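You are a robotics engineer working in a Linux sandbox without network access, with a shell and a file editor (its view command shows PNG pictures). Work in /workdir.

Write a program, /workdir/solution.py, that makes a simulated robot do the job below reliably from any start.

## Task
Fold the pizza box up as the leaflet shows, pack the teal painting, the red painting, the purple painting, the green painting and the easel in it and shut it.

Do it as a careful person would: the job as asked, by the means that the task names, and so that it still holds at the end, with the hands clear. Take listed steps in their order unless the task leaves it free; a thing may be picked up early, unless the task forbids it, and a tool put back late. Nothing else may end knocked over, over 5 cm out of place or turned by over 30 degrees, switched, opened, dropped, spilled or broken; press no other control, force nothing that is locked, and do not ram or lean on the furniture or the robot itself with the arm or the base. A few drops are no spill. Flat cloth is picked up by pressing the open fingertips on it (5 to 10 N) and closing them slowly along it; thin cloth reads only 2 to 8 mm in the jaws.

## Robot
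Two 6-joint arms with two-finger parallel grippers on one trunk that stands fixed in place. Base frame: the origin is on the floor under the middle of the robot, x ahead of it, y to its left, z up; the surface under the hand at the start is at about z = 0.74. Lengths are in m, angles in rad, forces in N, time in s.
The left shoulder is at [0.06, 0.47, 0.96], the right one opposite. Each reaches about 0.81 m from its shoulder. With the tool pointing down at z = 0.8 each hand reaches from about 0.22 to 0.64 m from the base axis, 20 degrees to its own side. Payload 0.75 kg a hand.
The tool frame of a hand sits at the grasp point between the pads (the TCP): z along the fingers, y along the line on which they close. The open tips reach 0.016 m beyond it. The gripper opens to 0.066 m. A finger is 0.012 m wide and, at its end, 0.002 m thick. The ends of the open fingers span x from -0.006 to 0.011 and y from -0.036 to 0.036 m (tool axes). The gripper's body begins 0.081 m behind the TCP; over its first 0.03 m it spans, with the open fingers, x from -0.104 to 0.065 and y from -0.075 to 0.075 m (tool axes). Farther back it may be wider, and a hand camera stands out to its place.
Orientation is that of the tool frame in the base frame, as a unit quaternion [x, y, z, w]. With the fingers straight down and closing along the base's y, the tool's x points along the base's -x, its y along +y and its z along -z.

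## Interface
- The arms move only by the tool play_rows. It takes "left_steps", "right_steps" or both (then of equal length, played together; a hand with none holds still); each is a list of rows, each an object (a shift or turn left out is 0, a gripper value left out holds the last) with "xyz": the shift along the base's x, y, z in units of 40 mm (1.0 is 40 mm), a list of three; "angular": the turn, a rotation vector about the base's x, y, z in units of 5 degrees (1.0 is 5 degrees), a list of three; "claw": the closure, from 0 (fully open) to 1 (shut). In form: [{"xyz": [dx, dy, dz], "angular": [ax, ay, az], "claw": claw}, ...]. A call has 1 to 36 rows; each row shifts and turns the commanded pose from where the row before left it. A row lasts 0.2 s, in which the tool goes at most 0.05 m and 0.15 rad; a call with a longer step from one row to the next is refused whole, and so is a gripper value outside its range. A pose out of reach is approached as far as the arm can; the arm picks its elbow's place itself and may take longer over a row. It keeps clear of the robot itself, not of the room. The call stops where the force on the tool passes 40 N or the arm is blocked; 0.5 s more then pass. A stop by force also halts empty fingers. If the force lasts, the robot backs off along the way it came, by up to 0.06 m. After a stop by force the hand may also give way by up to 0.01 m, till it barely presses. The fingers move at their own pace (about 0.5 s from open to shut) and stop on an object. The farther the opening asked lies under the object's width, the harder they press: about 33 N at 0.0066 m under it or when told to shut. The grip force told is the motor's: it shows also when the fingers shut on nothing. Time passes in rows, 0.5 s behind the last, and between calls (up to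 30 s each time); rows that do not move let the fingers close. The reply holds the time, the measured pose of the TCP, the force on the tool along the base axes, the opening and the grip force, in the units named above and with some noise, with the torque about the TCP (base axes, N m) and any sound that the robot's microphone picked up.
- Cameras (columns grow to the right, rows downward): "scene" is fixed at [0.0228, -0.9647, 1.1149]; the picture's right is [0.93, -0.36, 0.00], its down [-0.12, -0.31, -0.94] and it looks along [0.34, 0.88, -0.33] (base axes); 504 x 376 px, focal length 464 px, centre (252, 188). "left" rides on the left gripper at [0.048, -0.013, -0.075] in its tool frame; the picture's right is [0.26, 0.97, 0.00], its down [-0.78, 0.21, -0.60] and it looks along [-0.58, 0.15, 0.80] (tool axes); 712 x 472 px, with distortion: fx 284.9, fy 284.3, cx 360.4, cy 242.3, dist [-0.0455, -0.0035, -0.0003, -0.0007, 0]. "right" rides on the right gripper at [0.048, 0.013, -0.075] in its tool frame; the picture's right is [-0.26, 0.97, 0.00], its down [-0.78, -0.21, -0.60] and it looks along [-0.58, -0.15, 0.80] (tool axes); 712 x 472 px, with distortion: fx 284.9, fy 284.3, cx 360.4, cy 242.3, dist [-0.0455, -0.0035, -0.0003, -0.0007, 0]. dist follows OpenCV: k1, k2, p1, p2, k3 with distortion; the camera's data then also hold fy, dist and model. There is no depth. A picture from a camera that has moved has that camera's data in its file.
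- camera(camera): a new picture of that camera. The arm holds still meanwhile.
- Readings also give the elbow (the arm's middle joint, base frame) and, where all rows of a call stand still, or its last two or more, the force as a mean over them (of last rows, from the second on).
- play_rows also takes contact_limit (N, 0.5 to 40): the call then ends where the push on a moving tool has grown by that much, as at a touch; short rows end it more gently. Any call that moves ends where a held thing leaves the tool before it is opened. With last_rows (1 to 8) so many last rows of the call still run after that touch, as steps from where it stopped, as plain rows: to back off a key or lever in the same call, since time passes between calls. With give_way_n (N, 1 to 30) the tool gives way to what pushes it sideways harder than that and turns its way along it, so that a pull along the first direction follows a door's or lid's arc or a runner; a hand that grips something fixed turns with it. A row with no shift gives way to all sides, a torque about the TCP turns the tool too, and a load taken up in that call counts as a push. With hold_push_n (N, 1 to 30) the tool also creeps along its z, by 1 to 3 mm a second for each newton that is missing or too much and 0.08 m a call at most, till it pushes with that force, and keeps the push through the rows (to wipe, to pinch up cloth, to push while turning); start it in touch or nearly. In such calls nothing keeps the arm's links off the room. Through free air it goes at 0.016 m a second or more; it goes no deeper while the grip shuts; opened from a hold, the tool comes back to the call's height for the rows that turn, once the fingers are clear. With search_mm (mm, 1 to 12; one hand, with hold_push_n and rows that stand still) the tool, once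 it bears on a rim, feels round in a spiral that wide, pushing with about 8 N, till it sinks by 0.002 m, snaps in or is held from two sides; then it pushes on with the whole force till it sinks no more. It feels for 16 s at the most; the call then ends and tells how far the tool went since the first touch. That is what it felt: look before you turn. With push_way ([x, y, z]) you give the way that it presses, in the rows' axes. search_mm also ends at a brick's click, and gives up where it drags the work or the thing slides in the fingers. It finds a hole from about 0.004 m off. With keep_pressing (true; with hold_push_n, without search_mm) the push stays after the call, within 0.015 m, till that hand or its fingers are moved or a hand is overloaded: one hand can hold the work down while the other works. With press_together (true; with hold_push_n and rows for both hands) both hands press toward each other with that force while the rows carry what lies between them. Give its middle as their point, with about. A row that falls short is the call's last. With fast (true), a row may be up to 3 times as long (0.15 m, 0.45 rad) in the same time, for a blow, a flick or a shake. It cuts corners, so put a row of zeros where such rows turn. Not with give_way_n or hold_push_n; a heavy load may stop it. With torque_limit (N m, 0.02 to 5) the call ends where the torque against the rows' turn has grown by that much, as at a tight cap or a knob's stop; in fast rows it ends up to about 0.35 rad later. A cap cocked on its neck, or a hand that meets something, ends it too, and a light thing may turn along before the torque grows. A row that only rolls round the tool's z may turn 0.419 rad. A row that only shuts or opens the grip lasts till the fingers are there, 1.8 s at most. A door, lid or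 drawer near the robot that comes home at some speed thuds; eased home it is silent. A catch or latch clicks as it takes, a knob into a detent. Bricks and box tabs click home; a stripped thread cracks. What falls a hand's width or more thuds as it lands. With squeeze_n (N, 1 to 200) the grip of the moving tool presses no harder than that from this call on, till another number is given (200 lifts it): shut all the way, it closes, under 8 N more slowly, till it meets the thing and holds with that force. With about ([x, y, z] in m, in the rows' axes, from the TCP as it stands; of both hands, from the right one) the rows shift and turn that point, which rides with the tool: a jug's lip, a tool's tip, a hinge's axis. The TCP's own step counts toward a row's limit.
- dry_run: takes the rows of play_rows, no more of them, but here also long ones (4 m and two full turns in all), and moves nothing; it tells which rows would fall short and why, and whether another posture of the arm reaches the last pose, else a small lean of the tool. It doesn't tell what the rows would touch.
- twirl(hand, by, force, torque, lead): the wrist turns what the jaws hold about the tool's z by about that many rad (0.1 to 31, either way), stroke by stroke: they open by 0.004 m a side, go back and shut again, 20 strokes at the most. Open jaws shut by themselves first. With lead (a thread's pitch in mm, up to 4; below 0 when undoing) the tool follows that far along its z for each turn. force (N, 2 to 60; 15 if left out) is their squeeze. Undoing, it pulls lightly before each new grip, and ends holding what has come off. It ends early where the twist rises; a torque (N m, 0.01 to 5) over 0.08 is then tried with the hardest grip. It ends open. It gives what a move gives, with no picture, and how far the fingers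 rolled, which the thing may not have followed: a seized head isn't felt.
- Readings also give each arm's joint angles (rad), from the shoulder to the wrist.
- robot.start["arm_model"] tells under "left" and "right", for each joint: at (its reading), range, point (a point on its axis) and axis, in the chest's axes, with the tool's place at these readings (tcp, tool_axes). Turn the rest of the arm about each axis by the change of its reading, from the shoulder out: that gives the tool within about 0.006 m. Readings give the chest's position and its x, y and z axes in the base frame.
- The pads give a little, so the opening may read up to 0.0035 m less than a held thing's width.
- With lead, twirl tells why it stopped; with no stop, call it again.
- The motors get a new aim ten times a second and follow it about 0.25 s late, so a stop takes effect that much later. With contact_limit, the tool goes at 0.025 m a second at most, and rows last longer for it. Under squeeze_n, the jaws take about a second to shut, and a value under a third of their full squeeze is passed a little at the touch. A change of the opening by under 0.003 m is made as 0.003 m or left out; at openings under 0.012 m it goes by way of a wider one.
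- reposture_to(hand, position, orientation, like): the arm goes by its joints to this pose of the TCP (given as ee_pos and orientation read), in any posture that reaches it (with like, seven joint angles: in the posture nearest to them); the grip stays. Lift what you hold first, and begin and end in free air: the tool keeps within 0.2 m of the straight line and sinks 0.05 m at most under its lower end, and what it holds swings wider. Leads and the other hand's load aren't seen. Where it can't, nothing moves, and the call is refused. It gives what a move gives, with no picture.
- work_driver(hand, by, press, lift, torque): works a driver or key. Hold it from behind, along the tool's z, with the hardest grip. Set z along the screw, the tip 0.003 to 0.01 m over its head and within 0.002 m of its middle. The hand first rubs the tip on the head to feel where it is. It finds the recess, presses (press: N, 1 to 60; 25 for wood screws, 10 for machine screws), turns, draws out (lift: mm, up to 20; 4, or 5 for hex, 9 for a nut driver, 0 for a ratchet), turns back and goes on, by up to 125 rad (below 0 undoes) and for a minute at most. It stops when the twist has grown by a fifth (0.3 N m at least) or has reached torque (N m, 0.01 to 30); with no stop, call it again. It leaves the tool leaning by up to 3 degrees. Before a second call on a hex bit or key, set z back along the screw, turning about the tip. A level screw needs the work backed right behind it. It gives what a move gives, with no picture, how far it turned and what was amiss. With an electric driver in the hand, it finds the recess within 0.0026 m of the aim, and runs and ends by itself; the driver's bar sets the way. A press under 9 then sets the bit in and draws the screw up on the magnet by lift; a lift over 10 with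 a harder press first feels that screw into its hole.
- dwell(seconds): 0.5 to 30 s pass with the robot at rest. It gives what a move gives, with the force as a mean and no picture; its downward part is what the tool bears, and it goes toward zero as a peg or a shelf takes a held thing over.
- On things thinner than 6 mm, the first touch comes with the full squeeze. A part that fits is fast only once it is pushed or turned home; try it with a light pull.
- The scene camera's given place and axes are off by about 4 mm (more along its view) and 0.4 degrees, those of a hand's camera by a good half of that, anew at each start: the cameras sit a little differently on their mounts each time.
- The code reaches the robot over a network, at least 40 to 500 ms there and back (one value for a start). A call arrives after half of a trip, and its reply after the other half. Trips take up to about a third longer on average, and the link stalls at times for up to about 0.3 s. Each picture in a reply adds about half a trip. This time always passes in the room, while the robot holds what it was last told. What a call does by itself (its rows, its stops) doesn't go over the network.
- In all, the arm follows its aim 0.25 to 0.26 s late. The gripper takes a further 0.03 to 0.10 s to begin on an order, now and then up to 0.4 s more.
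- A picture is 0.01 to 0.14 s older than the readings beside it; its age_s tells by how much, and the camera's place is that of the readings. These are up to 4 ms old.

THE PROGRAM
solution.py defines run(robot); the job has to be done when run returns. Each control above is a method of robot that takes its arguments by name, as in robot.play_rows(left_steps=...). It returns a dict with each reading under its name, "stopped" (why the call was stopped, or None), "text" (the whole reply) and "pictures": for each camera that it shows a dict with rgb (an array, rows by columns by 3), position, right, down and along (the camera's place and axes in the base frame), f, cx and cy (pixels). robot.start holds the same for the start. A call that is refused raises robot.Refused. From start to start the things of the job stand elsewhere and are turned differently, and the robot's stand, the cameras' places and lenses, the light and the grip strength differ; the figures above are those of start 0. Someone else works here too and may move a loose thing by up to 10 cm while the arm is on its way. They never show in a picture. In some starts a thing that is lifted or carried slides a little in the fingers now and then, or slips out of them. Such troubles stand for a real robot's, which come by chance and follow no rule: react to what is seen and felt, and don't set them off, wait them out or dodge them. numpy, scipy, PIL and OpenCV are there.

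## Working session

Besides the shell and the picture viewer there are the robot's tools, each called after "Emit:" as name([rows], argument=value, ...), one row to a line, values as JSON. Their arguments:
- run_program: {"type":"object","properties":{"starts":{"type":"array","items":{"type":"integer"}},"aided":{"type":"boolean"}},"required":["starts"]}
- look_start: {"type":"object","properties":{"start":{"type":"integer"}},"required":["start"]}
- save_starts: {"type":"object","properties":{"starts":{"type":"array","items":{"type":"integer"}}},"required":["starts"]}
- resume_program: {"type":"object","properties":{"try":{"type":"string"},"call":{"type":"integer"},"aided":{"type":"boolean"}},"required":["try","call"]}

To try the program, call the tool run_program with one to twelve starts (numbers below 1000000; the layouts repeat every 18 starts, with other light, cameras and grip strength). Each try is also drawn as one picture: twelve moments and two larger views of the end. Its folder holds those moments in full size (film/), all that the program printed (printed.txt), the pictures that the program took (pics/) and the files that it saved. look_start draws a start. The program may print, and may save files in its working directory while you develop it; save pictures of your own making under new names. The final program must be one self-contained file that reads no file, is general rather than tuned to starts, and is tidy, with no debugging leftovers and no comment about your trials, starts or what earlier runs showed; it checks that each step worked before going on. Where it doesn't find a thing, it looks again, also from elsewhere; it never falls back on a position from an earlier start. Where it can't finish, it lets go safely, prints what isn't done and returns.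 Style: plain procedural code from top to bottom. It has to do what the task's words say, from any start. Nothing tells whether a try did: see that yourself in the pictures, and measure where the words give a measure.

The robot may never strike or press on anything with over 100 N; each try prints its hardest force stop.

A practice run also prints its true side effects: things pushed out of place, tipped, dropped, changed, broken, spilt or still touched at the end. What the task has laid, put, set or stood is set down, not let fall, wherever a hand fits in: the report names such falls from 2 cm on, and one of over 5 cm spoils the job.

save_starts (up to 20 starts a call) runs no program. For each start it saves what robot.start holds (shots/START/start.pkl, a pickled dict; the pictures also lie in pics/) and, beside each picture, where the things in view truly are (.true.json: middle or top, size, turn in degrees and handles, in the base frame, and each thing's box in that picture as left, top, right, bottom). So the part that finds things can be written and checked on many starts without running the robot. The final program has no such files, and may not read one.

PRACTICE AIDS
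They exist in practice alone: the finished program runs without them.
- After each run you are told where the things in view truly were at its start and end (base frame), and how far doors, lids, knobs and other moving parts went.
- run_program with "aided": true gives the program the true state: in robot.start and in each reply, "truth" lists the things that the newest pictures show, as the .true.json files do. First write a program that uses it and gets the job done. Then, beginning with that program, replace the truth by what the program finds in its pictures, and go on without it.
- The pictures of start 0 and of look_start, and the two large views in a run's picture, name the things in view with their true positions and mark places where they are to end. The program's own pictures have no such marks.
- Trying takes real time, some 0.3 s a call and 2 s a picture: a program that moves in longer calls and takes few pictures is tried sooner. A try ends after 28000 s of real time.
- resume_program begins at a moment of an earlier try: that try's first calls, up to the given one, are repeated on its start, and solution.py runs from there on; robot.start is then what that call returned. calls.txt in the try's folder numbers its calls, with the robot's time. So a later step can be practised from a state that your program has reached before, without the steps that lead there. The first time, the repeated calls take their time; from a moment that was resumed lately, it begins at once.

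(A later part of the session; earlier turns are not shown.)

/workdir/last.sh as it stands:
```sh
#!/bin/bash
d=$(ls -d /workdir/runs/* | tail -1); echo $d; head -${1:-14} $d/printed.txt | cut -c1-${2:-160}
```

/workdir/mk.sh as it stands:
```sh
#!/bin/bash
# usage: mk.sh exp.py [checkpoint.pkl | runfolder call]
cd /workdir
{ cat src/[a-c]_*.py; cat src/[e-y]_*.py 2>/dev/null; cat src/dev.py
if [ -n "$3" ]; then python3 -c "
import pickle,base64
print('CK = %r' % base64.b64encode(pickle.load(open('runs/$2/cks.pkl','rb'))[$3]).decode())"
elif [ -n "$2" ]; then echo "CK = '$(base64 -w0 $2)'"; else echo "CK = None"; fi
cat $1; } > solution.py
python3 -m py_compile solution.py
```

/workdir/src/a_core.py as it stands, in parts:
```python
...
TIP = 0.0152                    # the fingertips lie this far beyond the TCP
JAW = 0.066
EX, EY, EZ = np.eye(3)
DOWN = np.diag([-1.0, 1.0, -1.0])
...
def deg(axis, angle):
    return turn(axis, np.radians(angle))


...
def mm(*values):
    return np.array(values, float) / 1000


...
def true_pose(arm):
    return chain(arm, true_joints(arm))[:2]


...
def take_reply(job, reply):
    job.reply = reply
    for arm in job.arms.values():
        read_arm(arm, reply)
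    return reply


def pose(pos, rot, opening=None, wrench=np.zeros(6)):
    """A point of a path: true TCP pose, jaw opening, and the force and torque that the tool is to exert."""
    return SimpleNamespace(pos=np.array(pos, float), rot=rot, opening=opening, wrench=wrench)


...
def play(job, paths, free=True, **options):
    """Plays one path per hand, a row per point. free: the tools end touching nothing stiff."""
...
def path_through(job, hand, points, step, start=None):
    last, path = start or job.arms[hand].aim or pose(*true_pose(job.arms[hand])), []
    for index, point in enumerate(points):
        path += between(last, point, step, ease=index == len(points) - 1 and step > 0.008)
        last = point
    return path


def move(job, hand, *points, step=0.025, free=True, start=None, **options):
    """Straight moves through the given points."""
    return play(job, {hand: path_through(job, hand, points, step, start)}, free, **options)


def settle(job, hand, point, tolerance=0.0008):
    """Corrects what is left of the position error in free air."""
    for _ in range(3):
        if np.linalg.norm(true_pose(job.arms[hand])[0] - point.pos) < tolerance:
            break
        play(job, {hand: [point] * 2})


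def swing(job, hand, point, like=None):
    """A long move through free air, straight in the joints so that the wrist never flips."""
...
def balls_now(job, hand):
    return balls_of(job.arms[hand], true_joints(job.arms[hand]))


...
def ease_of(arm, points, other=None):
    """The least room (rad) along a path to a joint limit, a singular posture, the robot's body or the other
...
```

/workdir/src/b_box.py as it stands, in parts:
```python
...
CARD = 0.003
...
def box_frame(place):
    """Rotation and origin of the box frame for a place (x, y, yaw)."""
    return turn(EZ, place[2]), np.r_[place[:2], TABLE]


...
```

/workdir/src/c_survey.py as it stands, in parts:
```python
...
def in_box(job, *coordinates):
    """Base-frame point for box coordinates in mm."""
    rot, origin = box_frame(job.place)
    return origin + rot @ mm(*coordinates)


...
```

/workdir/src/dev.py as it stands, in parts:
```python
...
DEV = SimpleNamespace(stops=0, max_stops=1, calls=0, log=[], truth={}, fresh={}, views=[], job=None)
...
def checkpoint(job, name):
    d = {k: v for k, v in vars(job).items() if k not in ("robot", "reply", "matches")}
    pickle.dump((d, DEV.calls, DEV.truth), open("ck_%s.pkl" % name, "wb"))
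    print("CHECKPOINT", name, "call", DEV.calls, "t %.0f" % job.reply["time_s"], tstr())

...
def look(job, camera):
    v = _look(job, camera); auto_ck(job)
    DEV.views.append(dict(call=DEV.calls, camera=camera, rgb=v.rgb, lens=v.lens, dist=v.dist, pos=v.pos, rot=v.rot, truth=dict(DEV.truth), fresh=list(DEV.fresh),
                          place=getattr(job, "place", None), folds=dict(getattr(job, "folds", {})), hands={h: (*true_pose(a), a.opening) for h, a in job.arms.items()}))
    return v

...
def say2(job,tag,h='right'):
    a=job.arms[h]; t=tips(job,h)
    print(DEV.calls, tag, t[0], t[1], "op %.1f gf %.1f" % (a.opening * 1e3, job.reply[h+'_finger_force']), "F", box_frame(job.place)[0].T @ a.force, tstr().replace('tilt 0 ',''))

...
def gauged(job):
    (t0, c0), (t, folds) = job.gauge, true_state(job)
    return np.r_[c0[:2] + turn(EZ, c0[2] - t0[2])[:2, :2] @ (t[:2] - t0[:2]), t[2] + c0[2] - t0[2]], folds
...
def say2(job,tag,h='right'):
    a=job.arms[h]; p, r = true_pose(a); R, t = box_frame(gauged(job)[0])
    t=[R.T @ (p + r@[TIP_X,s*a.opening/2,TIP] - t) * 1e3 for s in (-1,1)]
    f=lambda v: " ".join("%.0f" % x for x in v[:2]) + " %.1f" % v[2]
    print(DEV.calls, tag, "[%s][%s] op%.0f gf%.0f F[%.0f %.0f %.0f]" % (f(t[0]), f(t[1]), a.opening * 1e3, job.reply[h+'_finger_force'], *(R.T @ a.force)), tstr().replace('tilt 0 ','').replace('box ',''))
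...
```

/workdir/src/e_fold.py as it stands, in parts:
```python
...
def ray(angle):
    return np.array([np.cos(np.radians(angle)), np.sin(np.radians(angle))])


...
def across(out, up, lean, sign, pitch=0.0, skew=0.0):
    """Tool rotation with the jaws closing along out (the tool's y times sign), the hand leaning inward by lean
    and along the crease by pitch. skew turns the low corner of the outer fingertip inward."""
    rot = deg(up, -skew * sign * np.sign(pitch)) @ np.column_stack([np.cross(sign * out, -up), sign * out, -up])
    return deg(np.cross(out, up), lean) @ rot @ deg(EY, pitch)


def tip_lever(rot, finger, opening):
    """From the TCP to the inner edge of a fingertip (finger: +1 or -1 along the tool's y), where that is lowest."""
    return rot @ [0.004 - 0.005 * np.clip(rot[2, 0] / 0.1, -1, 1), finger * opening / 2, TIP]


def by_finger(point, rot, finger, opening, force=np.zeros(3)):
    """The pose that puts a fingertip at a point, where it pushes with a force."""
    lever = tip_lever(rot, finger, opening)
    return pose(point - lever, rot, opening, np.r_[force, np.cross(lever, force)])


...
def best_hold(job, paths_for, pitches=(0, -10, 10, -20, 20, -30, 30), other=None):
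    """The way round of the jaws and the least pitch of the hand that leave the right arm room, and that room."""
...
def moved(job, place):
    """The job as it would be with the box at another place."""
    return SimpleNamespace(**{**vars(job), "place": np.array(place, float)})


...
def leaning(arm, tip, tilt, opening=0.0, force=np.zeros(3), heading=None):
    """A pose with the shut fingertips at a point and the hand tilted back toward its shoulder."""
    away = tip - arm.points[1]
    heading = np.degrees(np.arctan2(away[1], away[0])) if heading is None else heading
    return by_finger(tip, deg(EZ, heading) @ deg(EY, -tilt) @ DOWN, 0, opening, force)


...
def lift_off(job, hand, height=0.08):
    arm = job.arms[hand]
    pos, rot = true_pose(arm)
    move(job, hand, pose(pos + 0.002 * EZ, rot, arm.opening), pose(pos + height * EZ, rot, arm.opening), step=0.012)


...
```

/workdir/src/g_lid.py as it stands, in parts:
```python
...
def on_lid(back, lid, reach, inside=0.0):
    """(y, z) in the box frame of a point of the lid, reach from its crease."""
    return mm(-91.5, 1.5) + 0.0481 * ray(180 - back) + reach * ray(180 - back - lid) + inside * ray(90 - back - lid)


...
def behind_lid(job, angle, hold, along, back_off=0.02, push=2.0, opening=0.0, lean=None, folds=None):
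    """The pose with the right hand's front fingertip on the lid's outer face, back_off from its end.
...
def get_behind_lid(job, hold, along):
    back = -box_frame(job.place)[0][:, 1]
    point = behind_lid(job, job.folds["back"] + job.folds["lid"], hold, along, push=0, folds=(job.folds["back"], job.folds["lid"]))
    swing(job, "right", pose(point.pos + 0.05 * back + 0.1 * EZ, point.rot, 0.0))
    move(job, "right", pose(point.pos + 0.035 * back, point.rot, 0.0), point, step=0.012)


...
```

```bash
cd /workdir; cat > dev/x33.py <<'EOF'
def boxed(job, point):
    rot, origin = box_frame(job.place)
    return rot.T @ (point - origin)
def astride(job, hold, angle, forward=0.0, down=4.0, heel=mm(-94, 34)):
    """rear fingertip behind the back wall, the front one on the lid"""
    R = box_frame(job.place)[0]
    gap = (mm(-91.5, 49.6) - heel) @ ray(270 - angle) + CARD / 2
    lean = 180 - angle + np.degrees(np.arcsin(gap / 0.063))
    rot = across(-R[:, 1], EZ, -lean, *hold)
    p = by_finger(in_box(job, 0, *(1000 * heel)), rot, hold[0], 0.063, forward * R[:, 1])
    f = down * R @ np.r_[0, ray(90 - angle)]
    p.wrench = p.wrench + np.r_[f, np.cross(tip_lever(rot, -hold[0], 0.063), f)]
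    return p
def on_flap(job, point, force, opening=0.04, tilt=40):
    rot = box_frame(job.place)[0]
    tool = rot @ deg(EZ, -90) @ deg(EY, -tilt) @ DOWN
    lever, force = tool @ [-0.002, 0, TIP], rot @ np.r_[0, force]
    return pose(in_box(job, 0, *(1000 * point)) - lever, tool, opening, np.r_[force, np.cross(lever, force)])
def flap_point(angle, flap, reach, gap=0.0, back=85):
    return on_lid(back, angle - back, 0.174) + reach * ray(180 - angle - flap) - (CARD / 2 + gap) * ray(90 - angle - flap)
def close(job):
    L=job.arms['left']; Rr=job.arms['right']; R=box_frame(job.place)[0]; X=0
    def anchor_pose(h,f=0): return leaning(L,in_box(job,0,88,51)+h*EZ,40,0.04,force=-f*EZ,heading=np.degrees(job.place[2])-90)
    swing(job,'left',anchor_pose(0.08)); move(job,'left',anchor_pose(0.005),step=0.012); move(job,'left',anchor_pose(0),anchor_pose(0,18),step=0.004,free=False)
    job.place, job.folds = gauged(job); a0=job.folds['back']+job.folds['lid']; say2(job,'anchor','left')
    S=lambda k: np.interp(k,[85,130,148],[0.02,0.07,0.125]); O=lambda k: np.interp(k,[100,140],[0,0.063])
    P=lambda k: 0.28/(0.1755-S(k)) if k>80 else 2
    hold,room=best_hold(job,lambda h:[behind_lid(job,a,h,X,S(a),0,O(a)) for a in np.linspace(a0,148,9)]+[astride(job,h,150),astride(job,h,175)],other=balls_now(job,'left')); print(hold,room)
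    job.hold=hold
    get_behind_lid(job,hold,X)
    play(job,{'right':[behind_lid(job,k,hold,X,S(k),P(k),O(k)) for k in np.r_[np.arange(a0+1,130,1.5),np.arange(130,149)]]},free=False); say2(job,'148')
    move(job,'right',astride(job,hold,150,1,6),step=0.005,free=False); say2(job,'straddle')
    checkpoint(job,'astride')
    tuck(job)
def tuck(job):
    L=job.arms['left']; Rr=job.arms['right']; R=box_frame(job.place)[0]; hold=job.hold
    def heel():
        p,r=true_pose(Rr); return boxed(job,p+tip_lever(r,hold[0],Rr.opening))[1]
    def corner():
        p,r=true_pose(L); return boxed(job,p+r@[-0.002,0,TIP])[1:]
    ref=heel(); f0=job.folds['flap']; RHO=0.027; A=161
    pre=on_flap(job,flap_point(A,f0,RHO,0.012),np.zeros(2))
    pos,rot=true_pose(L); move(job,'left',pose(pos+0.003*EZ,rot,0.04),pose(pos+0.01*EZ+0.04*R[:,1],rot,0.04),pose(pre.pos+0.03*R[:,1],pre.rot,0.04),step=0.012)
    move(job,'right',astride(job,hold,A,0,6),step=0.004,free=False); say2(job,'A')
    move(job,'left',pre,step=0.012); settle(job,'left',pre); say2(job,'pre','left')
    err=np.zeros(2); back=0.0
    last=(A,f0-20)
    for a,f in ((A,80),(A,97),(A,103),(A+3,103),(A+6,102),(A+9,100)):
        lp,rp=[],[]
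        for t in np.r_[np.linspace(0,1,max(int(max((f-last[1])/3,a-last[0])),2)+1)[1:],1]:
            k,g=last[0]+t*(a-last[0]),last[1]+t*(f-last[1]); F=np.clip((g-f0)/45,0,1)*9
            lp.append(on_flap(job,flap_point(k,g,RHO)+err+[heel()-ref,0],F*ray(195))); rp.append(astride(job,hold,k,F+back,4))
        play(job,{'left':lp,'right':rp},free=False); last=a,f
        miss=flap_point(a,f,RHO)+[heel()-ref,0]-corner(); err+=0.8*miss
        say2(job,'a%d f%d miss %s heel %.1f'%(a,f,miss*1e3,(heel()-ref)*1e3),'left')
    play(job,{'right':[astride(job,hold,172,F,7)]*2},free=False)
    pos,rot=true_pose(L)
    play(job,{'left':path_through(job,'left',[pose(pos+0.003*EZ+0.012*R[:,1],rot,0.04)],0.004),'right':[astride(job,hold,172,k,8) for k in (7,4,2,0)]},free=False); say2(job,'let go','left')
    def top(h,f=0): return leaning(L,in_box(job,0,62,53)+h*EZ,40,0.04,force=-f*EZ,heading=np.degrees(job.place[2])-90)
    move(job,'left',pose(pos+0.06*EZ+0.012*R[:,1],rot,0.04),top(0.05),step=0.012); 
    move(job,'left',top(0.01,4),top(0,12),step=0.004,free=False); say2(job,'pressed','left')
    lift_off(job,'right',0.08); say2(job,'right off'); take_reply(job,job.robot.dwell(seconds=4))
    lift_off(job,'left',0.1); say2(job,'off','left'); take_reply(job,job.robot.dwell(seconds=20)); look(job,'left'); look(job,'right'); say2(job,'20s')
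def experiment(job):
    DEV.max_stops=1; look(job,'scene')
    job.place, job.folds = gauged(job)
    close(job)
EOF
./mk.sh dev/x33.py 070_start16 644
```

```text
(no output)
```

Emit:
resume_program(try="070_start16", call=644, aided=true)

```text
start 16: the program ran to its end; ended at 1952 s after 31 calls; force stops 1, the hardest at 40 N; side effects: art box flap is still touched; picture: runs/071_start16/film.png
truly, at the start (base frame, m): pizza box middle [0.383, -0.211, 0.741], turned -171.0 degrees; teal painting middle [0.462, 0.14, 0.757], turned -74.0 degrees; pizza box inside top [0.384, -0.213, 0.743], turned -171.0 degrees; red painting middle [0.487, 0.054, 0.757], turned -73.0 degrees; purple painting middle [0.553, 0.167, 0.757], turned -75.0 degrees; green painting middle [0.579, 0.081, 0.757], turned -72.0 degrees; easel middle [0.657, 0.151, 0.758], turned -74.0 degrees; pizza box front wall middle [0.366, -0.097, 0.741], turned to -0.0 degrees (shut 90.0, open 0.0); pizza box wall top middle [0.362, -0.07, 0.741], turned to -0.0 degrees (shut 90.0, open 0.0); pizza box left side middle [0.503, -0.193, 0.741], turned to 0.0 degrees (shut 90.0, open 0.0); pizza box right side middle [0.264, -0.23, 0.741], turned to 0.0 degrees (shut 90.0, open 0.0); pizza box inner wall middle [0.358, -0.043, 0.741], turned to 0.0 degrees (shut 90.0, open 0.0); pizza box back wall middle [0.401, -0.326, 0.741], turned to -0.0 degrees (shut 90.0, open 0.0); pizza box left front ear middle [0.485, -0.077, 0.741], turned to -0.0 degrees (shut 90.0, open 0.0); pizza box right front ear middle [0.246, -0.114, 0.741], turned to -0.0 degrees (shut 90.0, open 0.0); pizza box left back ear middle [0.52, -0.307, 0.741], turned to 0.0 degrees (shut 90.0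, open 0.0)
truly, at the end (base frame, m): pizza box middle [0.408, -0.14, 0.742], turned 168.0 degrees; teal painting middle [0.462, 0.14, 0.757], turned -74.0 degrees; pizza box inside top [0.408, -0.142, 0.743], turned 168.0 degrees; red painting middle [0.487, 0.054, 0.757], turned -73.0 degrees; purple painting middle [0.553, 0.167, 0.757], turned -75.0 degrees; green painting middle [0.579, 0.081, 0.757], turned -72.0 degrees; easel middle [0.657, 0.151, 0.758], turned -74.0 degrees; pizza box lid flap middle [0.422, -0.077, 0.893], turned to -11.3 degrees (shut 90.0, open 0.0); pizza box lid middle [0.403, -0.163, 0.835], turned to 65.2 degrees (shut 90.0, open 0.0); pizza box right lid wing middle [0.317, -0.131, 0.82], turned to 93.8 degrees (shut 90.0, open 0.0); pizza box back wall middle [0.388, -0.232, 0.765], turned to 83.1 degrees (shut 90.0, open 0.0); pizza box right back ear middle [0.321, -0.211, 0.766], turned to 89.1 degrees (shut 90.0, open 0.0); pizza box left lid wing middle [0.495, -0.17, 0.82], turned to 91.9 degrees (shut 90.0, open 0.0); pizza box wall top middle [0.427, -0.053, 0.79], turned to 88.9 degrees (shut 90.0, open 0.0); pizza box left back ear middle [0.457, -0.242, 0.766], turned to 89.1 degrees (shut 90.0, open 0.0); pizza box front wall middle [0.428, -0.05, 0.766], turned to 89.4 degrees (shut 90.0, open 0.0)
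truly, parts that move: pizza box front wall turns from 90 (shut) to 0 (open) degrees: -0 at the start, -0 to 89.6 on the way, 89.4 at the end; pizza box wall top turns from 90 (shut) to 0 (open) degrees: -0 at the start, -0 to 89.3 on the way, 88.9 at the end; pizza box left side turns from 90 (shut) to 0 (open) degrees: 0 at the start, 0 to 89.3 on the way, 89.1 at the end; pizza box right side turns from 90 (shut) to 0 (open) degrees: 0 at the start, 0 to 89.5 on the way, 89.5 at the end; pizza box inner wall turns from 90 (shut) to 0 (open) degrees: 0 at the start, 0 to 0 on the way, 0 at the end; pizza box back wall turns from 90 (shut) to 0 (open) degrees: -0 at the start, -0.1 to 90.5 on the way, 83.1 at the end; pizza box left front ear turns from 90 (shut) to 0 (open) degrees: -0 at the start, -0 to -0 on the way, -0 at the end; pizza box right front ear turns from 90 (shut) to 0 (open) degrees: -0 at the start, -0 to -0 on the way, -0 at the end
648 anchor [-18 86 55.5][22 86 55.5] op40 gf0 F[6 -9 21] 383 -147 y6 t0 | be85,85 w93,95,54 L38,3
(-1, 0) 0.5
653 148 [1 -110 61.3][1 -49 80.0] op64 gf0 F[2 1 6] 382 -146 y6 t0 | be90,90 w93,95,54 L90,57
654 straddle [2 -95 33.9][1 -48 76.6] op64 gf0 F[-1 -1 5] 382 -146 y6 t0 | be90,90 w93,95,54 L90,60
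CHECKPOINT astride call 654 t 1890 382 -146 y6 t0 | be90,90 w93,95,54 L90,60
656 A [-3 -99 25.9][-2 -46 60.3] op63 gf0 F[4 -1 -3] 382 -145 y6 t0 | be90,90 w93,95,54 L90,78
659 pre [-18 101 98.2][22 101 98.1] op40 gf0 F[-3 6 3] 382 -144 y6 t0 | be90,90 w93,95,54 L90,78
660 a161 f80 miss [ 2.4 -6. ] heel 0.8 [-20 83 85.2][20 83 85.5] op40 gf0 F[-6 11 4] 383 -144 y6 t0 | be89,89 w93,95,54 L86,81
661 a161 f97 miss [-6.4 -2.8] heel -3.2 [-20 84 78.7][20 85 79.1] op40 gf0 F[-5 14 4] 387 -148 y5 t0 | be89,89 w93,95,54 L86,82
662 a161 f103 miss [-9.1  0.8] heel -9.9 [-20 85 74.4][20 86 75.0] op40 gf0 F[-7 19 6] 392 -153 y5 t3 | be89,89 w92,94,56 L87,86
663 a164 f103 miss [-9.6  1.5] heel -19.3 [-20 86 64.8][20 89 65.6] op40 gf0 F[-10 25 8] 399 -164 y3 t0 | be89,89 w92,94,54 L87,87
664 a167 f102 miss [-9.1 -3.8] heel -31.4 [-20 87 61.0][20 92 62.1] op40 gf0 F[-8 24 10] 409 -176 y0 t0 | be89,89 w92,94,45 L87,88
  STOP 665 stopped in row 2 (left hand): the force on the tool passed its limit at 40 N (the readings
665 a170 f100 miss [-10.5 -11.1] heel -36.4 [-21 89 59.3][19 96 60.6] op40 gf0 F[9 -9 -1] 416 -180 y-1 t0 | be90,90 w92,94,44 L89,87
667 let go [-22 67 65.0][15 80 66.7] op40 gf0 F[12 -9 -4] 409 -141 y-12 t0 | be90,90 w92,94,36 L90,87
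669 pressed [-67 37 55.0][-29 49 55.0] op40 gf0 F[-3 2 17] 409 -141 y-12 t0 | be90,90 w92,94,-33 L87,93
670 right off [-8 -97 104.6][-28 -42 129.8] op63 gf0 F[0 1 -6] 409 -141 y-12 t0 | be89,89 w92,94,-50 L87,94
672 off [-69 37 144.6][-31 48 144.0] op40 gf0 F[1 -2 -5] 408 -140 y-12 t0 | be89,89 w92,94,-12 L84,67
675 20s [-6 -97 110.3][-26 -42 135.6] op63 gf0 F[3 2 -2] 408 -140 y-12 t0 | be89,89 w92,94,-11 L83,65
```

```bash
cd /workdir; ./last.sh 30 190
```

```text
/workdir/runs/071_start16
648 anchor [-18 86 55.5][22 86 55.5] op40 gf0 F[6 -9 21] 383 -147 y6 t0 | be85,85 w93,95,54 L38,3
(-1, 0) 0.5
653 148 [1 -110 61.3][1 -49 80.0] op64 gf0 F[2 1 6] 382 -146 y6 t0 | be90,90 w93,95,54 L90,57
654 straddle [2 -95 33.9][1 -48 76.6] op64 gf0 F[-1 -1 5] 382 -146 y6 t0 | be90,90 w93,95,54 L90,60
CHECKPOINT astride call 654 t 1890 382 -146 y6 t0 | be90,90 w93,95,54 L90,60
656 A [-3 -99 25.9][-2 -46 60.3] op63 gf0 F[4 -1 -3] 382 -145 y6 t0 | be90,90 w93,95,54 L90,78
659 pre [-18 101 98.2][22 101 98.1] op40 gf0 F[-3 6 3] 382 -144 y6 t0 | be90,90 w93,95,54 L90,78
660 a161 f80 miss [ 2.4 -6. ] heel 0.8 [-20 83 85.2][20 83 85.5] op40 gf0 F[-6 11 4] 383 -144 y6 t0 | be89,89 w93,95,54 L86,81
661 a161 f97 miss [-6.4 -2.8] heel -3.2 [-20 84 78.7][20 85 79.1] op40 gf0 F[-5 14 4] 387 -148 y5 t0 | be89,89 w93,95,54 L86,82
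662 a161 f103 miss [-9.1  0.8] heel -9.9 [-20 85 74.4][20 86 75.0] op40 gf0 F[-7 19 6] 392 -153 y5 t3 | be89,89 w92,94,56 L87,86
663 a164 f103 miss [-9.6  1.5] heel -19.3 [-20 86 64.8][20 89 65.6] op40 gf0 F[-10 25 8] 399 -164 y3 t0 | be89,89 w92,94,54 L87,87
664 a167 f102 miss [-9.1 -3.8] heel -31.4 [-20 87 61.0][20 92 62.1] op40 gf0 F[-8 24 10] 409 -176 y0 t0 | be89,89 w92,94,45 L87,88
  STOP 665 stopped in row 2 (left hand): the force on the tool passed its limit at 40 N (the readings
665 a170 f100 miss [-10.5 -11.1] heel -36.4 [-21 89 59.3][19 96 60.6] op40 gf0 F[9 -9 -1] 416 -180 y-1 t0 | be90,90 w92,94,44 L89,87
667 let go [-22 67 65.0][15 80 66.7] op40 gf0 F[12 -9 -4] 409 -141 y-12 t0 | be90,90 w92,94,36 L90,87
669 pressed [-67 37 55.0][-29 49 55.0] op40 gf0 F[-3 2 17] 409 -141 y-12 t0 | be90,90 w92,94,-33 L87,93
670 right off [-8 -97 104.6][-28 -42 129.8] op63 gf0 F[0 1 -6] 409 -141 y-12 t0 | be89,89 w92,94,-50 L87,94
672 off [-69 37 144.6][-31 48 144.0] op40 gf0 F[1 -2 -5] 408 -140 y-12 t0 | be89,89 w92,94,-12 L84,67
675 20s [-6 -97 110.3][-26 -42 135.6] op63 gf0 F[3 2 -2] 408 -140 y-12 t0 | be89,89 w92,94,-11 L83,65
```

```bash
cd /workdir; python3 - <<'EOF'
s=open('dev/x33.py').read()
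a=s.index('def tuck(job):')
s=s[:a]+'''def tuck(job):
    L=job.arms['left']; Rr=job.arms['right']; R=box_frame(job.place)[0]; hold=job.hold
    def heel():
        p,r=true_pose(Rr); return boxed(job,p+tip_lever(r,hold[0],Rr.opening))[1]
    def corner():
        p,r=true_pose(L); return boxed(job,p+r@[-0.002,0,TIP])[1:]
    ref=heel(); f0=job.folds['flap']; RHO=0.028; A=153
    pre=on_flap(job,flap_point(150,f0,RHO,0.012,88),np.zeros(2))
    pos,rot=true_pose(L); move(job,'left',pose(pos+0.003*EZ,rot,0.04),pose(pos+0.01*EZ+0.04*R[:,1],rot,0.04),pose(pre.pos+0.03*R[:,1],pre.rot,0.04),pre,step=0.012)
    settle(job,'left',pre); say2(job,'pre','left')
    err=np.zeros(2)
    last=(150,f0-20)
    for a,f in ((A,78),(A+1,95),(A+3,101),(A+8,102),(A+12,101),(A+16,100)):
        lp,rp=[],[]
        for t in np.r_[np.linspace(0,1,max(int(max((f-last[1])/3,a-last[0])),2)+1)[1:],1]:
            k,g=last[0]+t*(a-last[0]),last[1]+t*(f-last[1]); F=np.clip((g-f0)/45,0,1)*9
            lp.append(on_flap(job,flap_point(k,g,RHO)+err+[heel()-ref,0],F*ray(np.interp(k,[155,170],[205,192])))); rp.append(astride(job,hold,150,1+F,np.interp(F,[0,9],[6,1])))
        play(job,{'left':lp,'right':rp},free=False); last=a,f
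        miss=flap_point(a,f,RHO)+[heel()-ref,0]-corner(); err+=0.8*miss
        say2(job,'a%d f%d miss %s heel %.1f'%(a,f,miss*1e3,(heel()-ref)*1e3),'left')
    move(job,'right',astride(job,hold,168,F,5),step=0.003,free=False); say2(job,'A')
    pos,rot=true_pose(L)
    play(job,{'left':path_through(job,'left',[pose(pos+0.003*EZ+0.012*R[:,1],rot,0.04)],0.004),'right':[astride(job,hold,170,k,7) for k in (7,4,2,0)]},free=False); say2(job,'let go','left')
    def top(h,f=0): return leaning(L,in_box(job,0,62,53)+h*EZ,40,0.04,force=-f*EZ,heading=np.degrees(job.place[2])-90)
    move(job,'left',pose(pos+0.06*EZ+0.012*R[:,1],rot,0.04),top(0.05),step=0.012); 
    move(job,'left',top(0.01,4),top(0,12),step=0.004,free=False); say2(job,'pressed','left')
    lift_off(job,'right',0.08); say2(job,'right off'); take_reply(job,job.robot.dwell(seconds=4))
    lift_off(job,'left',0.1); say2(job,'off','left'); take_reply(job,job.robot.dwell(seconds=20)); look(job,'left'); look(job,'right'); say2(job,'20s')
def experiment(job):
    DEV.max_stops=0; look(job,'scene')
    tuck(job)
'''
open('dev/x34.py','w').write(s)
EOF
./mk.sh dev/x34.py 071_start16 654
```

```text
(no output)
```

Emit:
resume_program(try="071_start16", call=654, aided=true)

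```text
start 16: the program ran to its end; ended at 1954 s after 21 calls; force stops 0; side effects: art box lid is still touched; picture: runs/072_start16/film.png
truly, at the start (base frame, m): pizza box middle [0.383, -0.211, 0.741], turned -171.0 degrees; teal painting middle [0.462, 0.14, 0.757], turned -74.0 degrees; pizza box inside top [0.384, -0.213, 0.743], turned -171.0 degrees; red painting middle [0.487, 0.054, 0.757], turned -73.0 degrees; purple painting middle [0.553, 0.167, 0.757], turned -75.0 degrees; green painting middle [0.579, 0.081, 0.757], turned -72.0 degrees; easel middle [0.657, 0.151, 0.758], turned -74.0 degrees; pizza box front wall middle [0.366, -0.097, 0.741], turned to -0.0 degrees (shut 90.0, open 0.0); pizza box wall top middle [0.362, -0.07, 0.741], turned to -0.0 degrees (shut 90.0, open 0.0); pizza box left side middle [0.503, -0.193, 0.741], turned to 0.0 degrees (shut 90.0, open 0.0); pizza box right side middle [0.264, -0.23, 0.741], turned to 0.0 degrees (shut 90.0, open 0.0); pizza box inner wall middle [0.358, -0.043, 0.741], turned to 0.0 degrees (shut 90.0, open 0.0); pizza box back wall middle [0.401, -0.326, 0.741], turned to -0.0 degrees (shut 90.0, open 0.0); pizza box left front ear middle [0.485, -0.077, 0.741], turned to -0.0 degrees (shut 90.0, open 0.0); pizza box right front ear middle [0.246, -0.114, 0.741], turned to -0.0 degrees (shut 90.0, open 0.0); pizza box left back ear middle [0.52, -0.307, 0.741], turned to 0.0 degrees (shut 90.0, open 0.0)
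truly, at the end (base frame, m): pizza box middle [0.381, -0.166, 0.742], turned -173.0 degrees; teal painting middle [0.462, 0.14, 0.757], turned -74.0 degrees; pizza box inside top [0.381, -0.168, 0.743], turned -173.0 degrees; red painting middle [0.487, 0.054, 0.757], turned -73.0 degrees; purple painting middle [0.553, 0.167, 0.757], turned -75.0 degrees; green painting middle [0.579, 0.081, 0.757], turned -72.0 degrees; easel middle [0.657, 0.151, 0.758], turned -74.0 degrees; pizza box lid middle [0.387, -0.215, 0.853], turned to 58.0 degrees (shut 90.0, open 0.0); pizza box lid flap middle [0.378, -0.141, 0.91], turned to 73.2 degrees (shut 90.0, open 0.0); pizza box left lid wing middle [0.476, -0.188, 0.843], turned to 91.4 degrees (shut 90.0, open 0.0); pizza box right lid wing middle [0.295, -0.21, 0.843], turned to 93.4 degrees (shut 90.0, open 0.0); pizza box back wall middle [0.393, -0.264, 0.765], turned to 72.8 degrees (shut 90.0, open 0.0); pizza box left back ear middle [0.461, -0.246, 0.766], turned to 88.3 degrees (shut 90.0, open 0.0); pizza box wall top middle [0.371, -0.078, 0.79], turned to 89.6 degrees (shut 90.0, open 0.0); pizza box right back ear middle [0.323, -0.263, 0.766], turned to 88.3 degrees (shut 90.0, open 0.0); pizza box left side middle [0.477, -0.155, 0.766], turned to 89.2 degrees (shut 90.0, open 0.0)
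truly, parts that move: pizza box front wall turns from 90 (shut) to 0 (open) degrees: -0 at the start, -0 to 89.4 on the way, 89.4 at the end; pizza box wall top turns from 90 (shut) to 0 (open) degrees: -0 at the start, -0 to 89.7 on the way, 89.6 at the end; pizza box left side turns from 90 (shut) to 0 (open) degrees: 0 at the start, 0 to 89.2 on the way, 89.2 at the end; pizza box right side turns from 90 (shut) to 0 (open) degrees: 0 at the start, 0 to 89.2 on the way, 89.2 at the end; pizza box inner wall turns from 90 (shut) to 0 (open) degrees: 0 at the start, 0 to 90 on the way, 89.5 at the end; pizza box back wall turns from 90 (shut) to 0 (open) degrees: -0 at the start, -0 to 90.5 on the way, 72.8 at the end; pizza box left front ear turns from 90 (shut) to 0 (open) degrees: -0 at the start, -0 to -0 on the way, -0 at the end; pizza box right front ear turns from 90 (shut) to 0 (open) degrees: -0 at the start, -0 to -0 on the way, -0 at the end
659 pre [-19 91 133.2][21 90 133.3] op40 gf0 F[0 -1 -5] 382 -145 y6 t0 | be90,90 w93,95,54 L90,59
660 a153 f78 miss [ 0.3 -6. ] heel 1.7 [-20 82 109.7][20 82 109.6] op40 gf0 F[-6 10 4] 382 -145 y6 t0 | be90,90 w93,95,83 L90,62
661 a154 f95 miss [ 2.5 -2.2] heel 4.8 [-19 71 98.4][21 71 98.4] op40 gf0 F[-5 11 3] 382 -139 y6 t0 | be90,89 w93,95,98 L86,60
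662 a156 f101 miss [ 3.2 -4.2] heel 5.5 [-19 69 93.4][21 69 93.7] op40 gf0 F[2 1 4] 382 -139 y6 t0 | be90,89 w93,95,101 L86,61
663 a161 f102 miss [ 2.  -4.6] heel 6.4 [-19 74 78.9][21 74 79.3] op40 gf0 F[-0 2 5] 381 -139 y6 t0 | be90,89 w93,95,102 L87,65
664 a165 f101 miss [ 1.3 -2.4] heel 6.7 [-19 77 64.8][21 77 65.2] op40 gf0 F[1 2 4] 381 -139 y6 t0 | be90,89 w93,95,102 L88,69
665 a169 f100 miss [ 1.3 -1.4] heel 6.8 [-19 78 51.9][21 78 52.3] op40 gf0 F[-0 2 4] 381 -139 y6 t0 | be90,90 w93,95,103 L88,74
666 A [-5 -98 36.5][-5 -42 66.6] op64 gf1 F[-8 -7 11] 383 -138 y6 t0 | be90,90 w93,95,106 L90,72
667 let go [-20 81 53.9][21 81 53.6] op40 gf1 F[7 -13 -10] 382 -131 y8 t0 | be90,89 w93,95,97 L86,77
669 pressed [-21 74 48.4][19 74 47.5] op40 gf0 F[2 8 5] 393 -154 y8 t0 | be90,89 w91,93,120 L86,84
670 right off [8 -88 111.4][9 -30 137.7] op63 gf0 F[1 1 -6] 382 -166 y7 t0 | be90,89 w91,93,108 L86,77
672 off [-40 60 161.9][0 59 160.7] op40 gf0 F[0 -2 -5] 381 -166 y7 t0 | be90,88 w91,93,73 L73,58
675 20s [10 -86 116.6][11 -29 143.2] op63 gf0 F[3 0 -2] 381 -166 y7 t0 | be88,88 w91,93,73 L73,58
```

```bash
cd /workdir; ls runs/072_start16/pics | tail -40; tail -25 runs/072_start16/calls.txt | cut -c1-200; cat dev/x31.py | head -40
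```

```text
721_scene.json
721_scene.png
740_left.json
740_left.png
741_right.json
741_right.png
651 1876.2 s play_rows
652 1884.1 s play_rows
653 1886.3 s play_rows
654 1890.2 s play_rows
655 1890.4 s camera
656 1894.6 s play_rows
657 1895.8 s play_rows
658 1896.9 s play_rows
659 1898.0 s play_rows
660 1901.8 s play_rows
661 1903.7 s play_rows
662 1905.0 s play_rows
663 1907.0 s play_rows
664 1908.8 s play_rows
665 1910.5 s play_rows
666 1914.5 s play_rows
667 1916.2 s play_rows
668 1919.1 s play_rows
669 1922.3 s play_rows
670 1925.0 s play_rows
671 1929.7 s dwell
672 1933.0 s play_rows
673 1953.7 s dwell
674 1954.0 s camera
675 1954.3 s camera
def on_lid(back, lid, reach, inside):
    return mm(-91.5, 1.5) + 0.0481 * ray(180 - back) + reach * ray(180 - back - lid) + inside * ray(90 - back - lid)
def lift_lid(job, X=0, end=64):
    R=box_frame(job.place)[0]; A=job.arms['right']
    def grip(a, hold, opening, reach=0.017):
        lid=min(a/3,10); back=a-lid
        p=on_lid(back,lid,0.174,0)+reach*ray(180-a-job.folds['flap'])
        rot=across(-R[:,1],EZ,job.folds['flap']-90+0.85*a,*hold)
        return by_finger(in_box(job,X,*(1000*p)),rot,0,opening)
    hold,room=best_hold(job,lambda h:[grip(0,h,0,0.08)]+[grip(a,h,0) for a in np.linspace(0,end,5)]); print(hold,room)
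    swing(job,'right',grip(0,hold,0.04,0.08)); move(job,'right',grip(0,hold,0.04),step=0.012)
    play(job,{'right':[grip(0,hold,0)]*8},free=False,squeeze_n=25); say2(job,'pinch')
    for a,b in ((0,20),(20,40),(40,end)):
        play(job,{'right':[grip(k,hold,0) for k in np.arange(a+2,b+1,2)]},free=False); None
    play(job,{'right':[grip(k,hold,0) for k in np.arange(end,41,-3)]},free=False); say2(job,'back')
    play(job,{'right':[grip(42,hold,0.04)]*3},free=False,squeeze_n=200); say2(job,'open')
    move(job,'right',grip(42,hold,0.04,0.08),step=0.012); say2(job,'off')

def behind(job, a, hold, X=0, force=2.0, s=0.02, gap=0.0, lid=None):
    R=box_frame(job.place)[0]
    lid=max(min(a/3,13),a-88) if lid is None else lid
    lean=np.interp(a,[64,110,160],[50,20,5])
    tip=on_lid(a-lid,lid,0.1755,-CARD/2-gap)-s*ray(min(180-a,66+lean))-(0.002+gap)*EX[:2]
    return by_finger(in_box(job,X,*(1000*tip)),across(-R[:,1],EZ,-lean,*hold),0,0.0,force*(R@np.r_[0,ray(90-a)]))
def push_lid(job):
    a0=job.folds['back']+job.folds['lid']
    def start(h): 
        p=behind(job,a0,h,force=0,lid=job.folds['lid']); R=box_frame(job.place)[0]
        return [pose(p.pos-0.03*R[:,1]+0.1*EZ,p.rot,0.0),pose(p.pos-0.02*R[:,1],p.rot,0.0),p]
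    hold,room=best_hold(job,lambda h:start(h)+[behind(job,a,h) for a in np.linspace(a0,180,9)]); print(hold,room)
    st=start(hold); swing(job,'right',st[0]); move(job,'right',*st[1:],step=0.012); say2(job,'start')
    for a,b in ((a0,40),(40,70),(70,98)):
        play(job,{'right':[behind(job,k,hold) for k in np.arange(a+2,b+1,2)]},free=False); say2(job,'%d'%b)
    return hold

def close(job):
    L=job.arms['left']; R=box_frame(job.place)[0]
    hold_down(job,'left',in_box(job,-65,87,51),18,45)
    lb=balls_of(L,true_joints(L)); job.place, job.folds = gauged(job)
    _,s,p,X=max((round(ease_of(job.arms['right'],[behind(job,a,(s,p),X) for a in np.linspace(30,162,9)],lb),2),s,p,X) for s in (1,-1) for p in (0,15) for X in (0,40)); hold=s,p
```

```bash
cd /workdir; python3 - <<'EOF'
s=open('dev/x33.py').read()
a=s.index('def tuck(job):')
s=s[:a]+'''def tell(job,tag):
    place,f=gauged(job); j=moved(job,place); L=job.arms['left']; Rr=job.arms['right']; R=box_frame(place)[0]
    p,r=true_pose(L); c=boxed(j,p+r@[-0.002,0,TIP])[1:]; a=f['back']+f['lid']
    d=c-on_lid(f['back'],f['lid'],0.174); p,r=true_pose(Rr)
    A=boxed(j,p+tip_lever(r,-job.hold[0],Rr.opening))[1:]; B=boxed(j,p+tip_lever(r,job.hold[0],Rr.opening))[1:]
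    e=on_lid(f['back'],f['lid'],0.174)+0.0407*ray(180-a-f['flap'])
    print(DEV.calls,tag,'b%.0f a%.0f f%.0f rho%.0f gap%.1f'%(f['back'],a,f['flap'],1e3*d@ray(180-a-f['flap']),1e3*d@ray(270-a-f['flap'])-1.5),'c',c*1e3,'e',e*1e3,'Agap%.1f'%(1e3*(A-on_lid(f['back'],0,0))@ray(270-a)-1.5),'B',B*1e3,'FL',(R.T@L.force)[1:],'FR',(R.T@Rr.force)[1:],'box%.1f'%(1e3*boxed(job,np.r_[place[:2],0])[1]),'t',DEV.truth['pizza box']['tilt'])
def tuck(job):
    L=job.arms['left']; Rr=job.arms['right']; R=box_frame(job.place)[0]; hold=job.hold
    def heel():
        p,r=true_pose(Rr); return boxed(job,p+tip_lever(r,hold[0],Rr.opening))[1]
    def corner():
        p,r=true_pose(L); return boxed(job,p+r@[-0.002,0,TIP])[1:]
    ref=heel(); f0=job.folds['flap']; RHO=0.021; A=153
    pre=on_flap(job,flap_point(150,f0,RHO,0.012,88),np.zeros(2))
    pos,rot=true_pose(L); move(job,'left',pose(pos+0.003*EZ,rot,0.04),pose(pos+0.01*EZ+0.04*R[:,1],rot,0.04),pose(pre.pos+0.03*R[:,1],pre.rot,0.04),pre,step=0.012)
    settle(job,'left',pre); tell(job,'pre')
    err=np.zeros(2)
    last=(150,f0-20)
    for a,f in ((151,58),(152,68),(A,78),(A,86),(A+1,94),(A+3,100),(A+8,101),(A+12,101),(A+16,100)):
        lp,rp=[],[]
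        for t in np.r_[np.linspace(0,1,max(int(max((f-last[1])/3,a-last[0])),2)+1)[1:],1]:
            k,g=last[0]+t*(a-last[0]),last[1]+t*(f-last[1]); F=np.clip((g-f0)/45,0,1)*10
            lp.append(on_flap(job,flap_point(k,g,RHO,back=87)+err+[heel()-ref,0],F*ray(np.interp(k,[155,170],[205,192])))); rp.append(astride(job,hold,150,1+0.7*F,6))
        play(job,{'left':lp,'right':rp},free=False); last=a,f
        miss=flap_point(a,f,RHO,back=87)+[heel()-ref,0]-corner(); err+=0.5*miss
        tell(job,'%d/%d'%(a,f))
    checkpoint(job,'in')
def experiment(job):
    DEV.max_stops=0; look(job,'scene')
    tuck(job); look(job,'scene'); look(job,'left')
'''
open('dev/x34.py','w').write(s)
EOF
./mk.sh dev/x34.py 071_start16 654
```

```text
(no output)
```

Emit:
resume_program(try="071_start16", call=654, aided=true)

```text
start 16: the program ran to its end; ended at 1912 s after 14 calls; force stops 0; side effects: art box back is still touched; art box flap is still touched; picture: runs/073_start16/film.png
truly, at the start (base frame, m): pizza box middle [0.383, -0.211, 0.741], turned -171.0 degrees; teal painting middle [0.462, 0.14, 0.757], turned -74.0 degrees; pizza box inside top [0.384, -0.213, 0.743], turned -171.0 degrees; red painting middle [0.487, 0.054, 0.757], turned -73.0 degrees; purple painting middle [0.553, 0.167, 0.757], turned -75.0 degrees; green painting middle [0.579, 0.081, 0.757], turned -72.0 degrees; easel middle [0.657, 0.151, 0.758], turned -74.0 degrees; pizza box front wall middle [0.366, -0.097, 0.741], turned to -0.0 degrees (shut 90.0, open 0.0); pizza box wall top middle [0.362, -0.07, 0.741], turned to -0.0 degrees (shut 90.0, open 0.0); pizza box left side middle [0.503, -0.193, 0.741], turned to 0.0 degrees (shut 90.0, open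 0.0); pizza box right side middle [0.264, -0.23, 0.741], turned to 0.0 degrees (shut 90.0, open 0.0); pizza box inner wall middle [0.358, -0.043, 0.741], turned to 0.0 degrees (shut 90.0, open 0.0); pizza box back wall middle [0.401, -0.326, 0.741], turned to -0.0 degrees (shut 90.0, open 0.0); pizza box left front ear middle [0.485, -0.077, 0.741], turned to -0.0 degrees (shut 90.0, open 0.0); pizza box right front ear middle [0.246, -0.114, 0.741], turned to -0.0 degrees (shut 90.0, open 0.0); pizza box left back ear middle [0.52, -0.307, 0.741], turned to 0.0 degrees (shut 90.0, open 0.0)
truly, at the end (base frame, m): pizza box middle [0.38, -0.14, 0.741], turned -174.0 degrees; teal painting middle [0.462, 0.14, 0.757], turned -74.0 degrees; pizza box inside top [0.38, -0.141, 0.743], turned -174.0 degrees; red painting middle [0.487, 0.054, 0.757], turned -73.0 degrees; purple painting middle [0.553, 0.167, 0.757], turned -75.0 degrees; green painting middle [0.579, 0.081, 0.757], turned -72.0 degrees; easel middle [0.657, 0.151, 0.758], turned -74.0 degrees; pizza box lid flap middle [0.372, -0.07, 0.833], turned to 99.7 degrees (shut 90.0, open 0.0); pizza box wall top middle [0.37, -0.052, 0.79], turned to 89.3 degrees (shut 90.0, open 0.0); pizza box back wall middle [0.39, -0.232, 0.766], turned to 85.6 degrees (shut 90.0, open 0.0); pizza box front wall middle [0.369, -0.048, 0.766], turned to 89.4 degrees (shut 90.0, open 0.0); pizza box lid middle [0.381, -0.154, 0.821], turned to 73.0 degrees (shut 90.0, open 0.0); pizza box left back ear middle [0.459, -0.22, 0.766], turned to 89.2 degrees (shut 90.0, open 0.0); pizza box right back ear middle [0.32, -0.235, 0.766], turned to 89.2 degrees (shut 90.0, open 0.0); pizza box right lid wing middle [0.29,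 -0.154, 0.805], turned to 94.9 degrees (shut 90.0, open 0.0); pizza box left side middle [0.476, -0.129, 0.766], turned to 89.2 degrees (shut 90.0, open 0.0)
truly, parts that move: pizza box front wall turns from 90 (shut) to 0 (open) degrees: -0 at the start, -0 to 89.4 on the way, 89.4 at the end; pizza box wall top turns from 90 (shut) to 0 (open) degrees: -0 at the start, -0 to 89.3 on the way, 89.3 at the end; pizza box left side turns from 90 (shut) to 0 (open) degrees: 0 at the start, 0 to 89.2 on the way, 89.2 at the end; pizza box right side turns from 90 (shut) to 0 (open) degrees: 0 at the start, 0 to 0 on the way, 0 at the end; pizza box inner wall turns from 90 (shut) to 0 (open) degrees: 0 at the start, 0 to 0 on the way, 0 at the end; pizza box back wall turns from 90 (shut) to 0 (open) degrees: -0 at the start, -0 to 90.5 on the way, 85.6 at the end; pizza box left front ear turns from 90 (shut) to 0 (open) degrees: -0 at the start, -0 to -0 on the way, -0 at the end; pizza box right front ear turns from 90 (shut) to 0 (open) degrees: -0 at the start, -0 to -0 on the way, -0 at the end
657 pre b90 a150 f54 rho17 gap9.6 c [ 79.2 140.7] e [ 96.7 121. ] Agap0.6 B [-95.9  33.7] FL [ 9.2 -0.2] FR [-0.9  3.8] box2.3 t 0
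658 151/58 b90 a151 f63 rho16 gap2.0 c [ 76.6 127.3] e [ 94.7 110.7] Agap0.8 B [-95.   33.3] FL [1.6 4.4] FR [-0.8  3.4] box1.5 t 0
659 152/68 b90 a152 f70 rho16 gap0.6 c [ 75.7 121.9] e [ 92.4 104. ] Agap1.7 B [-95.   33.2] FL [3.8 4.2] FR [-3.  3.] box1.6 t 0
660 153/78 b87 a154 f79 rho16 gap0.5 c [ 73.2 115.8] e [86.8 94.9] Agap2.7 B [-96.5  33. ] FL [9.3 5.1] FR [-3.4  1.9] box2.1 t 0
661 153/86 b84 a154 f89 rho16 gap0.6 c [ 69.5 112. ] e [79.  88.9] Agap3.0 B [-98.3  32.8] FL [12.1  4.4] FR [-4.   1.8] box3.6 t 0
662 154/94 b84 a151 f100 rho29 gap0.6 c [ 67.  106.8] e [69.  94.7] Agap0.5 B [-98.6  33. ] FL [11.8  3.2] FR [-4.6  0.2] box4.4 t 0
663 156/100 b84 a150 f106 rho36 gap0.4 c [ 64.2 101.9] e [63.5 96.8] Agap0.9 B [-99.  34.] FL [7.2 3.7] FR [-3.   1.5] box6.1 t 0
664 161/101 b84 a149 f104 rho46 gap-5.3 c [62.5 93. ] e [64.8 98.8] Agap0.6 B [-98.6  34.1] FL [2.  4.3] FR [-2.7  1.6] box7.3 t 0
665 165/101 b85 a153 f102 rho47 gap-5.5 c [68.3 80.7] e [70.5 88. ] Agap4.4 B [-97.9  34.3] FL [0.8 3.7] FR [-2.1  2.1] box7.9 t 0
666 169/100 b86 a158 f100 rho48 gap-5.7 c [72.3 66. ] e [75.  73.7] Agap9.1 B [-98.1  34.3] FL [0.1 4.3] FR [-2.2  1.2] box8.3 t 0
CHECKPOINT in call 666 t 1911 380 -140 y6 t0 | be89,89 w93,95,100 L86,73
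```

```bash
cd /workdir; python3 - <<'EOF'
s=open('dev/x34.py').read()
a=s.index('def tuck(job):')
s=s[:a].replace("c=boxed(j,p+r@[-0.002,0,TIP])[1:]","c=boxed(j,p+tip_lever(r,job.lhold[0],L.opening))[1:]")+'''def at_corner(job, hold, angle, flap, push=0.0, press=0.0, shift=np.zeros(2), reach=0.027, lean=None, slack=0.0):
    """outer fingertip on the flap, inner one on the lid"""
    R = box_frame(job.place)[0]
    tip = flap_point(angle, flap, reach) + slack * ray(0)
    gap = (flap_point(angle, 0, 0) - tip) @ ray(270 - angle)
    lean = np.interp(flap, [50, 100], [8, 32]) if lean is None else lean
    opening = min(gap / np.sin(np.radians(lean + 180 - angle)), JAW)
    rot = across(R[:, 1], EZ, -lean, *hold)
    p = by_finger(in_box(job, 0, *(1000 * (tip + shift))), rot, hold[0], opening, push * R @ np.r_[0, ray(90 - angle - flap)])
    f = -press * EZ
    p.wrench = p.wrench + np.r_[f, np.cross(tip_lever(rot, -hold[0], opening), f)]
    return p
def on_top(job, hold, Y, z, lean, opening, press):
    R = box_frame(job.place)[0]
    return by_finger(in_box(job, 0, Y, z), across(R[:, 1], EZ, -lean, *hold), -hold[0], opening, -press * EZ)
def tuck(job):
    L=job.arms['left']; Rr=job.arms['right']; R=box_frame(job.place)[0]; hold=job.hold
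    def heel():
        p,r=true_pose(Rr); return boxed(job,p+tip_lever(r,hold[0],Rr.opening))[1]
    def corner():
        p,r=true_pose(L); return boxed(job,p+tip_lever(r,lh[0],L.opening))[1:]
    ref=heel(); f0=job.folds['flap']; RHO=0.027
    opts=[(round(ease_of(L,[at_corner(job,(s,p),150,f0,shift=mm(10,30)),at_corner(job,(s,p),155,f0),at_corner(job,(s,p),172,103),on_top(job,(s,p),50,52,8,0.045,0)],balls_now(job,'right')),2),s,p) for s in (1,-1) for p in (0,-15,15)]; print(opts)
    lh=job.lhold=max(opts)[1:]
    pos,rot=true_pose(L); move(job,'left',pose(pos+0.003*EZ,rot,0.04),pose(pos+0.01*EZ+0.04*R[:,1],rot,0.04),pose(pos+0.12*EZ+0.06*R[:,1],rot,0.04),step=0.012)
    swing(job,'left',at_corner(job,lh,150,f0,shift=mm(30,40)))
    pre=at_corner(job,lh,150,f0,shift=mm(4,10)); move(job,'left',pre,step=0.012); settle(job,'left',pre); tell(job,'pre')
    err=np.zeros(2)
    last=(148,f0)
    for a,f in ((156,f0),(159,78),(161,95),(163,102),(168,102),(172,100)):
        lp,rp=[],[]
        for t in np.r_[np.linspace(0,1,max(int(max((f-last[1])/3,a-last[0])),2)+1)[1:],1]:
            k,g=last[0]+t*(a-last[0]),last[1]+t*(f-last[1]); F=np.clip((g-f0)/45,0,1)*8
            lp.append(at_corner(job,lh,k,g,F,1.5,err+[heel()-ref,0])); rp.append(astride(job,hold,150,1+0.7*F,np.interp(k,[150,160],[6,2])))
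        play(job,{'left':lp,'right':rp},free=False); last=a,f
        miss=flap_point(a,f,RHO)+[heel()-ref,0]-corner(); err+=0.6*miss
        tell(job,'%d/%d'%(a,f))
    checkpoint(job,'in')
    p,r=true_pose(L); t=1e3*boxed(job,p+tip_lever(r,-lh[0],L.opening)); o=L.opening
    lp=path_through(job,'left',[on_top(job,lh,t[1],t[2],30,o+0.01,2),on_top(job,lh,t[1]+2,60,15,o+0.012,5),on_top(job,lh,t[1]+2,52,8,o+0.012,12)],0.004,start=pose(p,r,o))
    play(job,{'left':lp,'right':[astride(job,hold,150,k,2) for k in (5,3,2)]},free=False); tell(job,'pressed')
    pos,rot=true_pose(Rr); move(job,'right',pose(pos-0.01*R[:,1]+0.005*EZ,rot,Rr.opening),pose(pos-0.03*R[:,1]+0.08*EZ,rot,Rr.opening),step=0.012); tell(job,'right off')
    take_reply(job,job.robot.dwell(seconds=4))
    lift_off(job,'left',0.1); tell(job,'off'); take_reply(job,job.robot.dwell(seconds=20)); tell(job,'20s')
def experiment(job):
    DEV.max_stops=0; look(job,'scene')
    tuck(job); look(job,'scene'); look(job,'left')
'''
open('dev/x35.py','w').write(s)
EOF
./mk.sh dev/x35.py 071_start16 654
```

```text
(no output)
```

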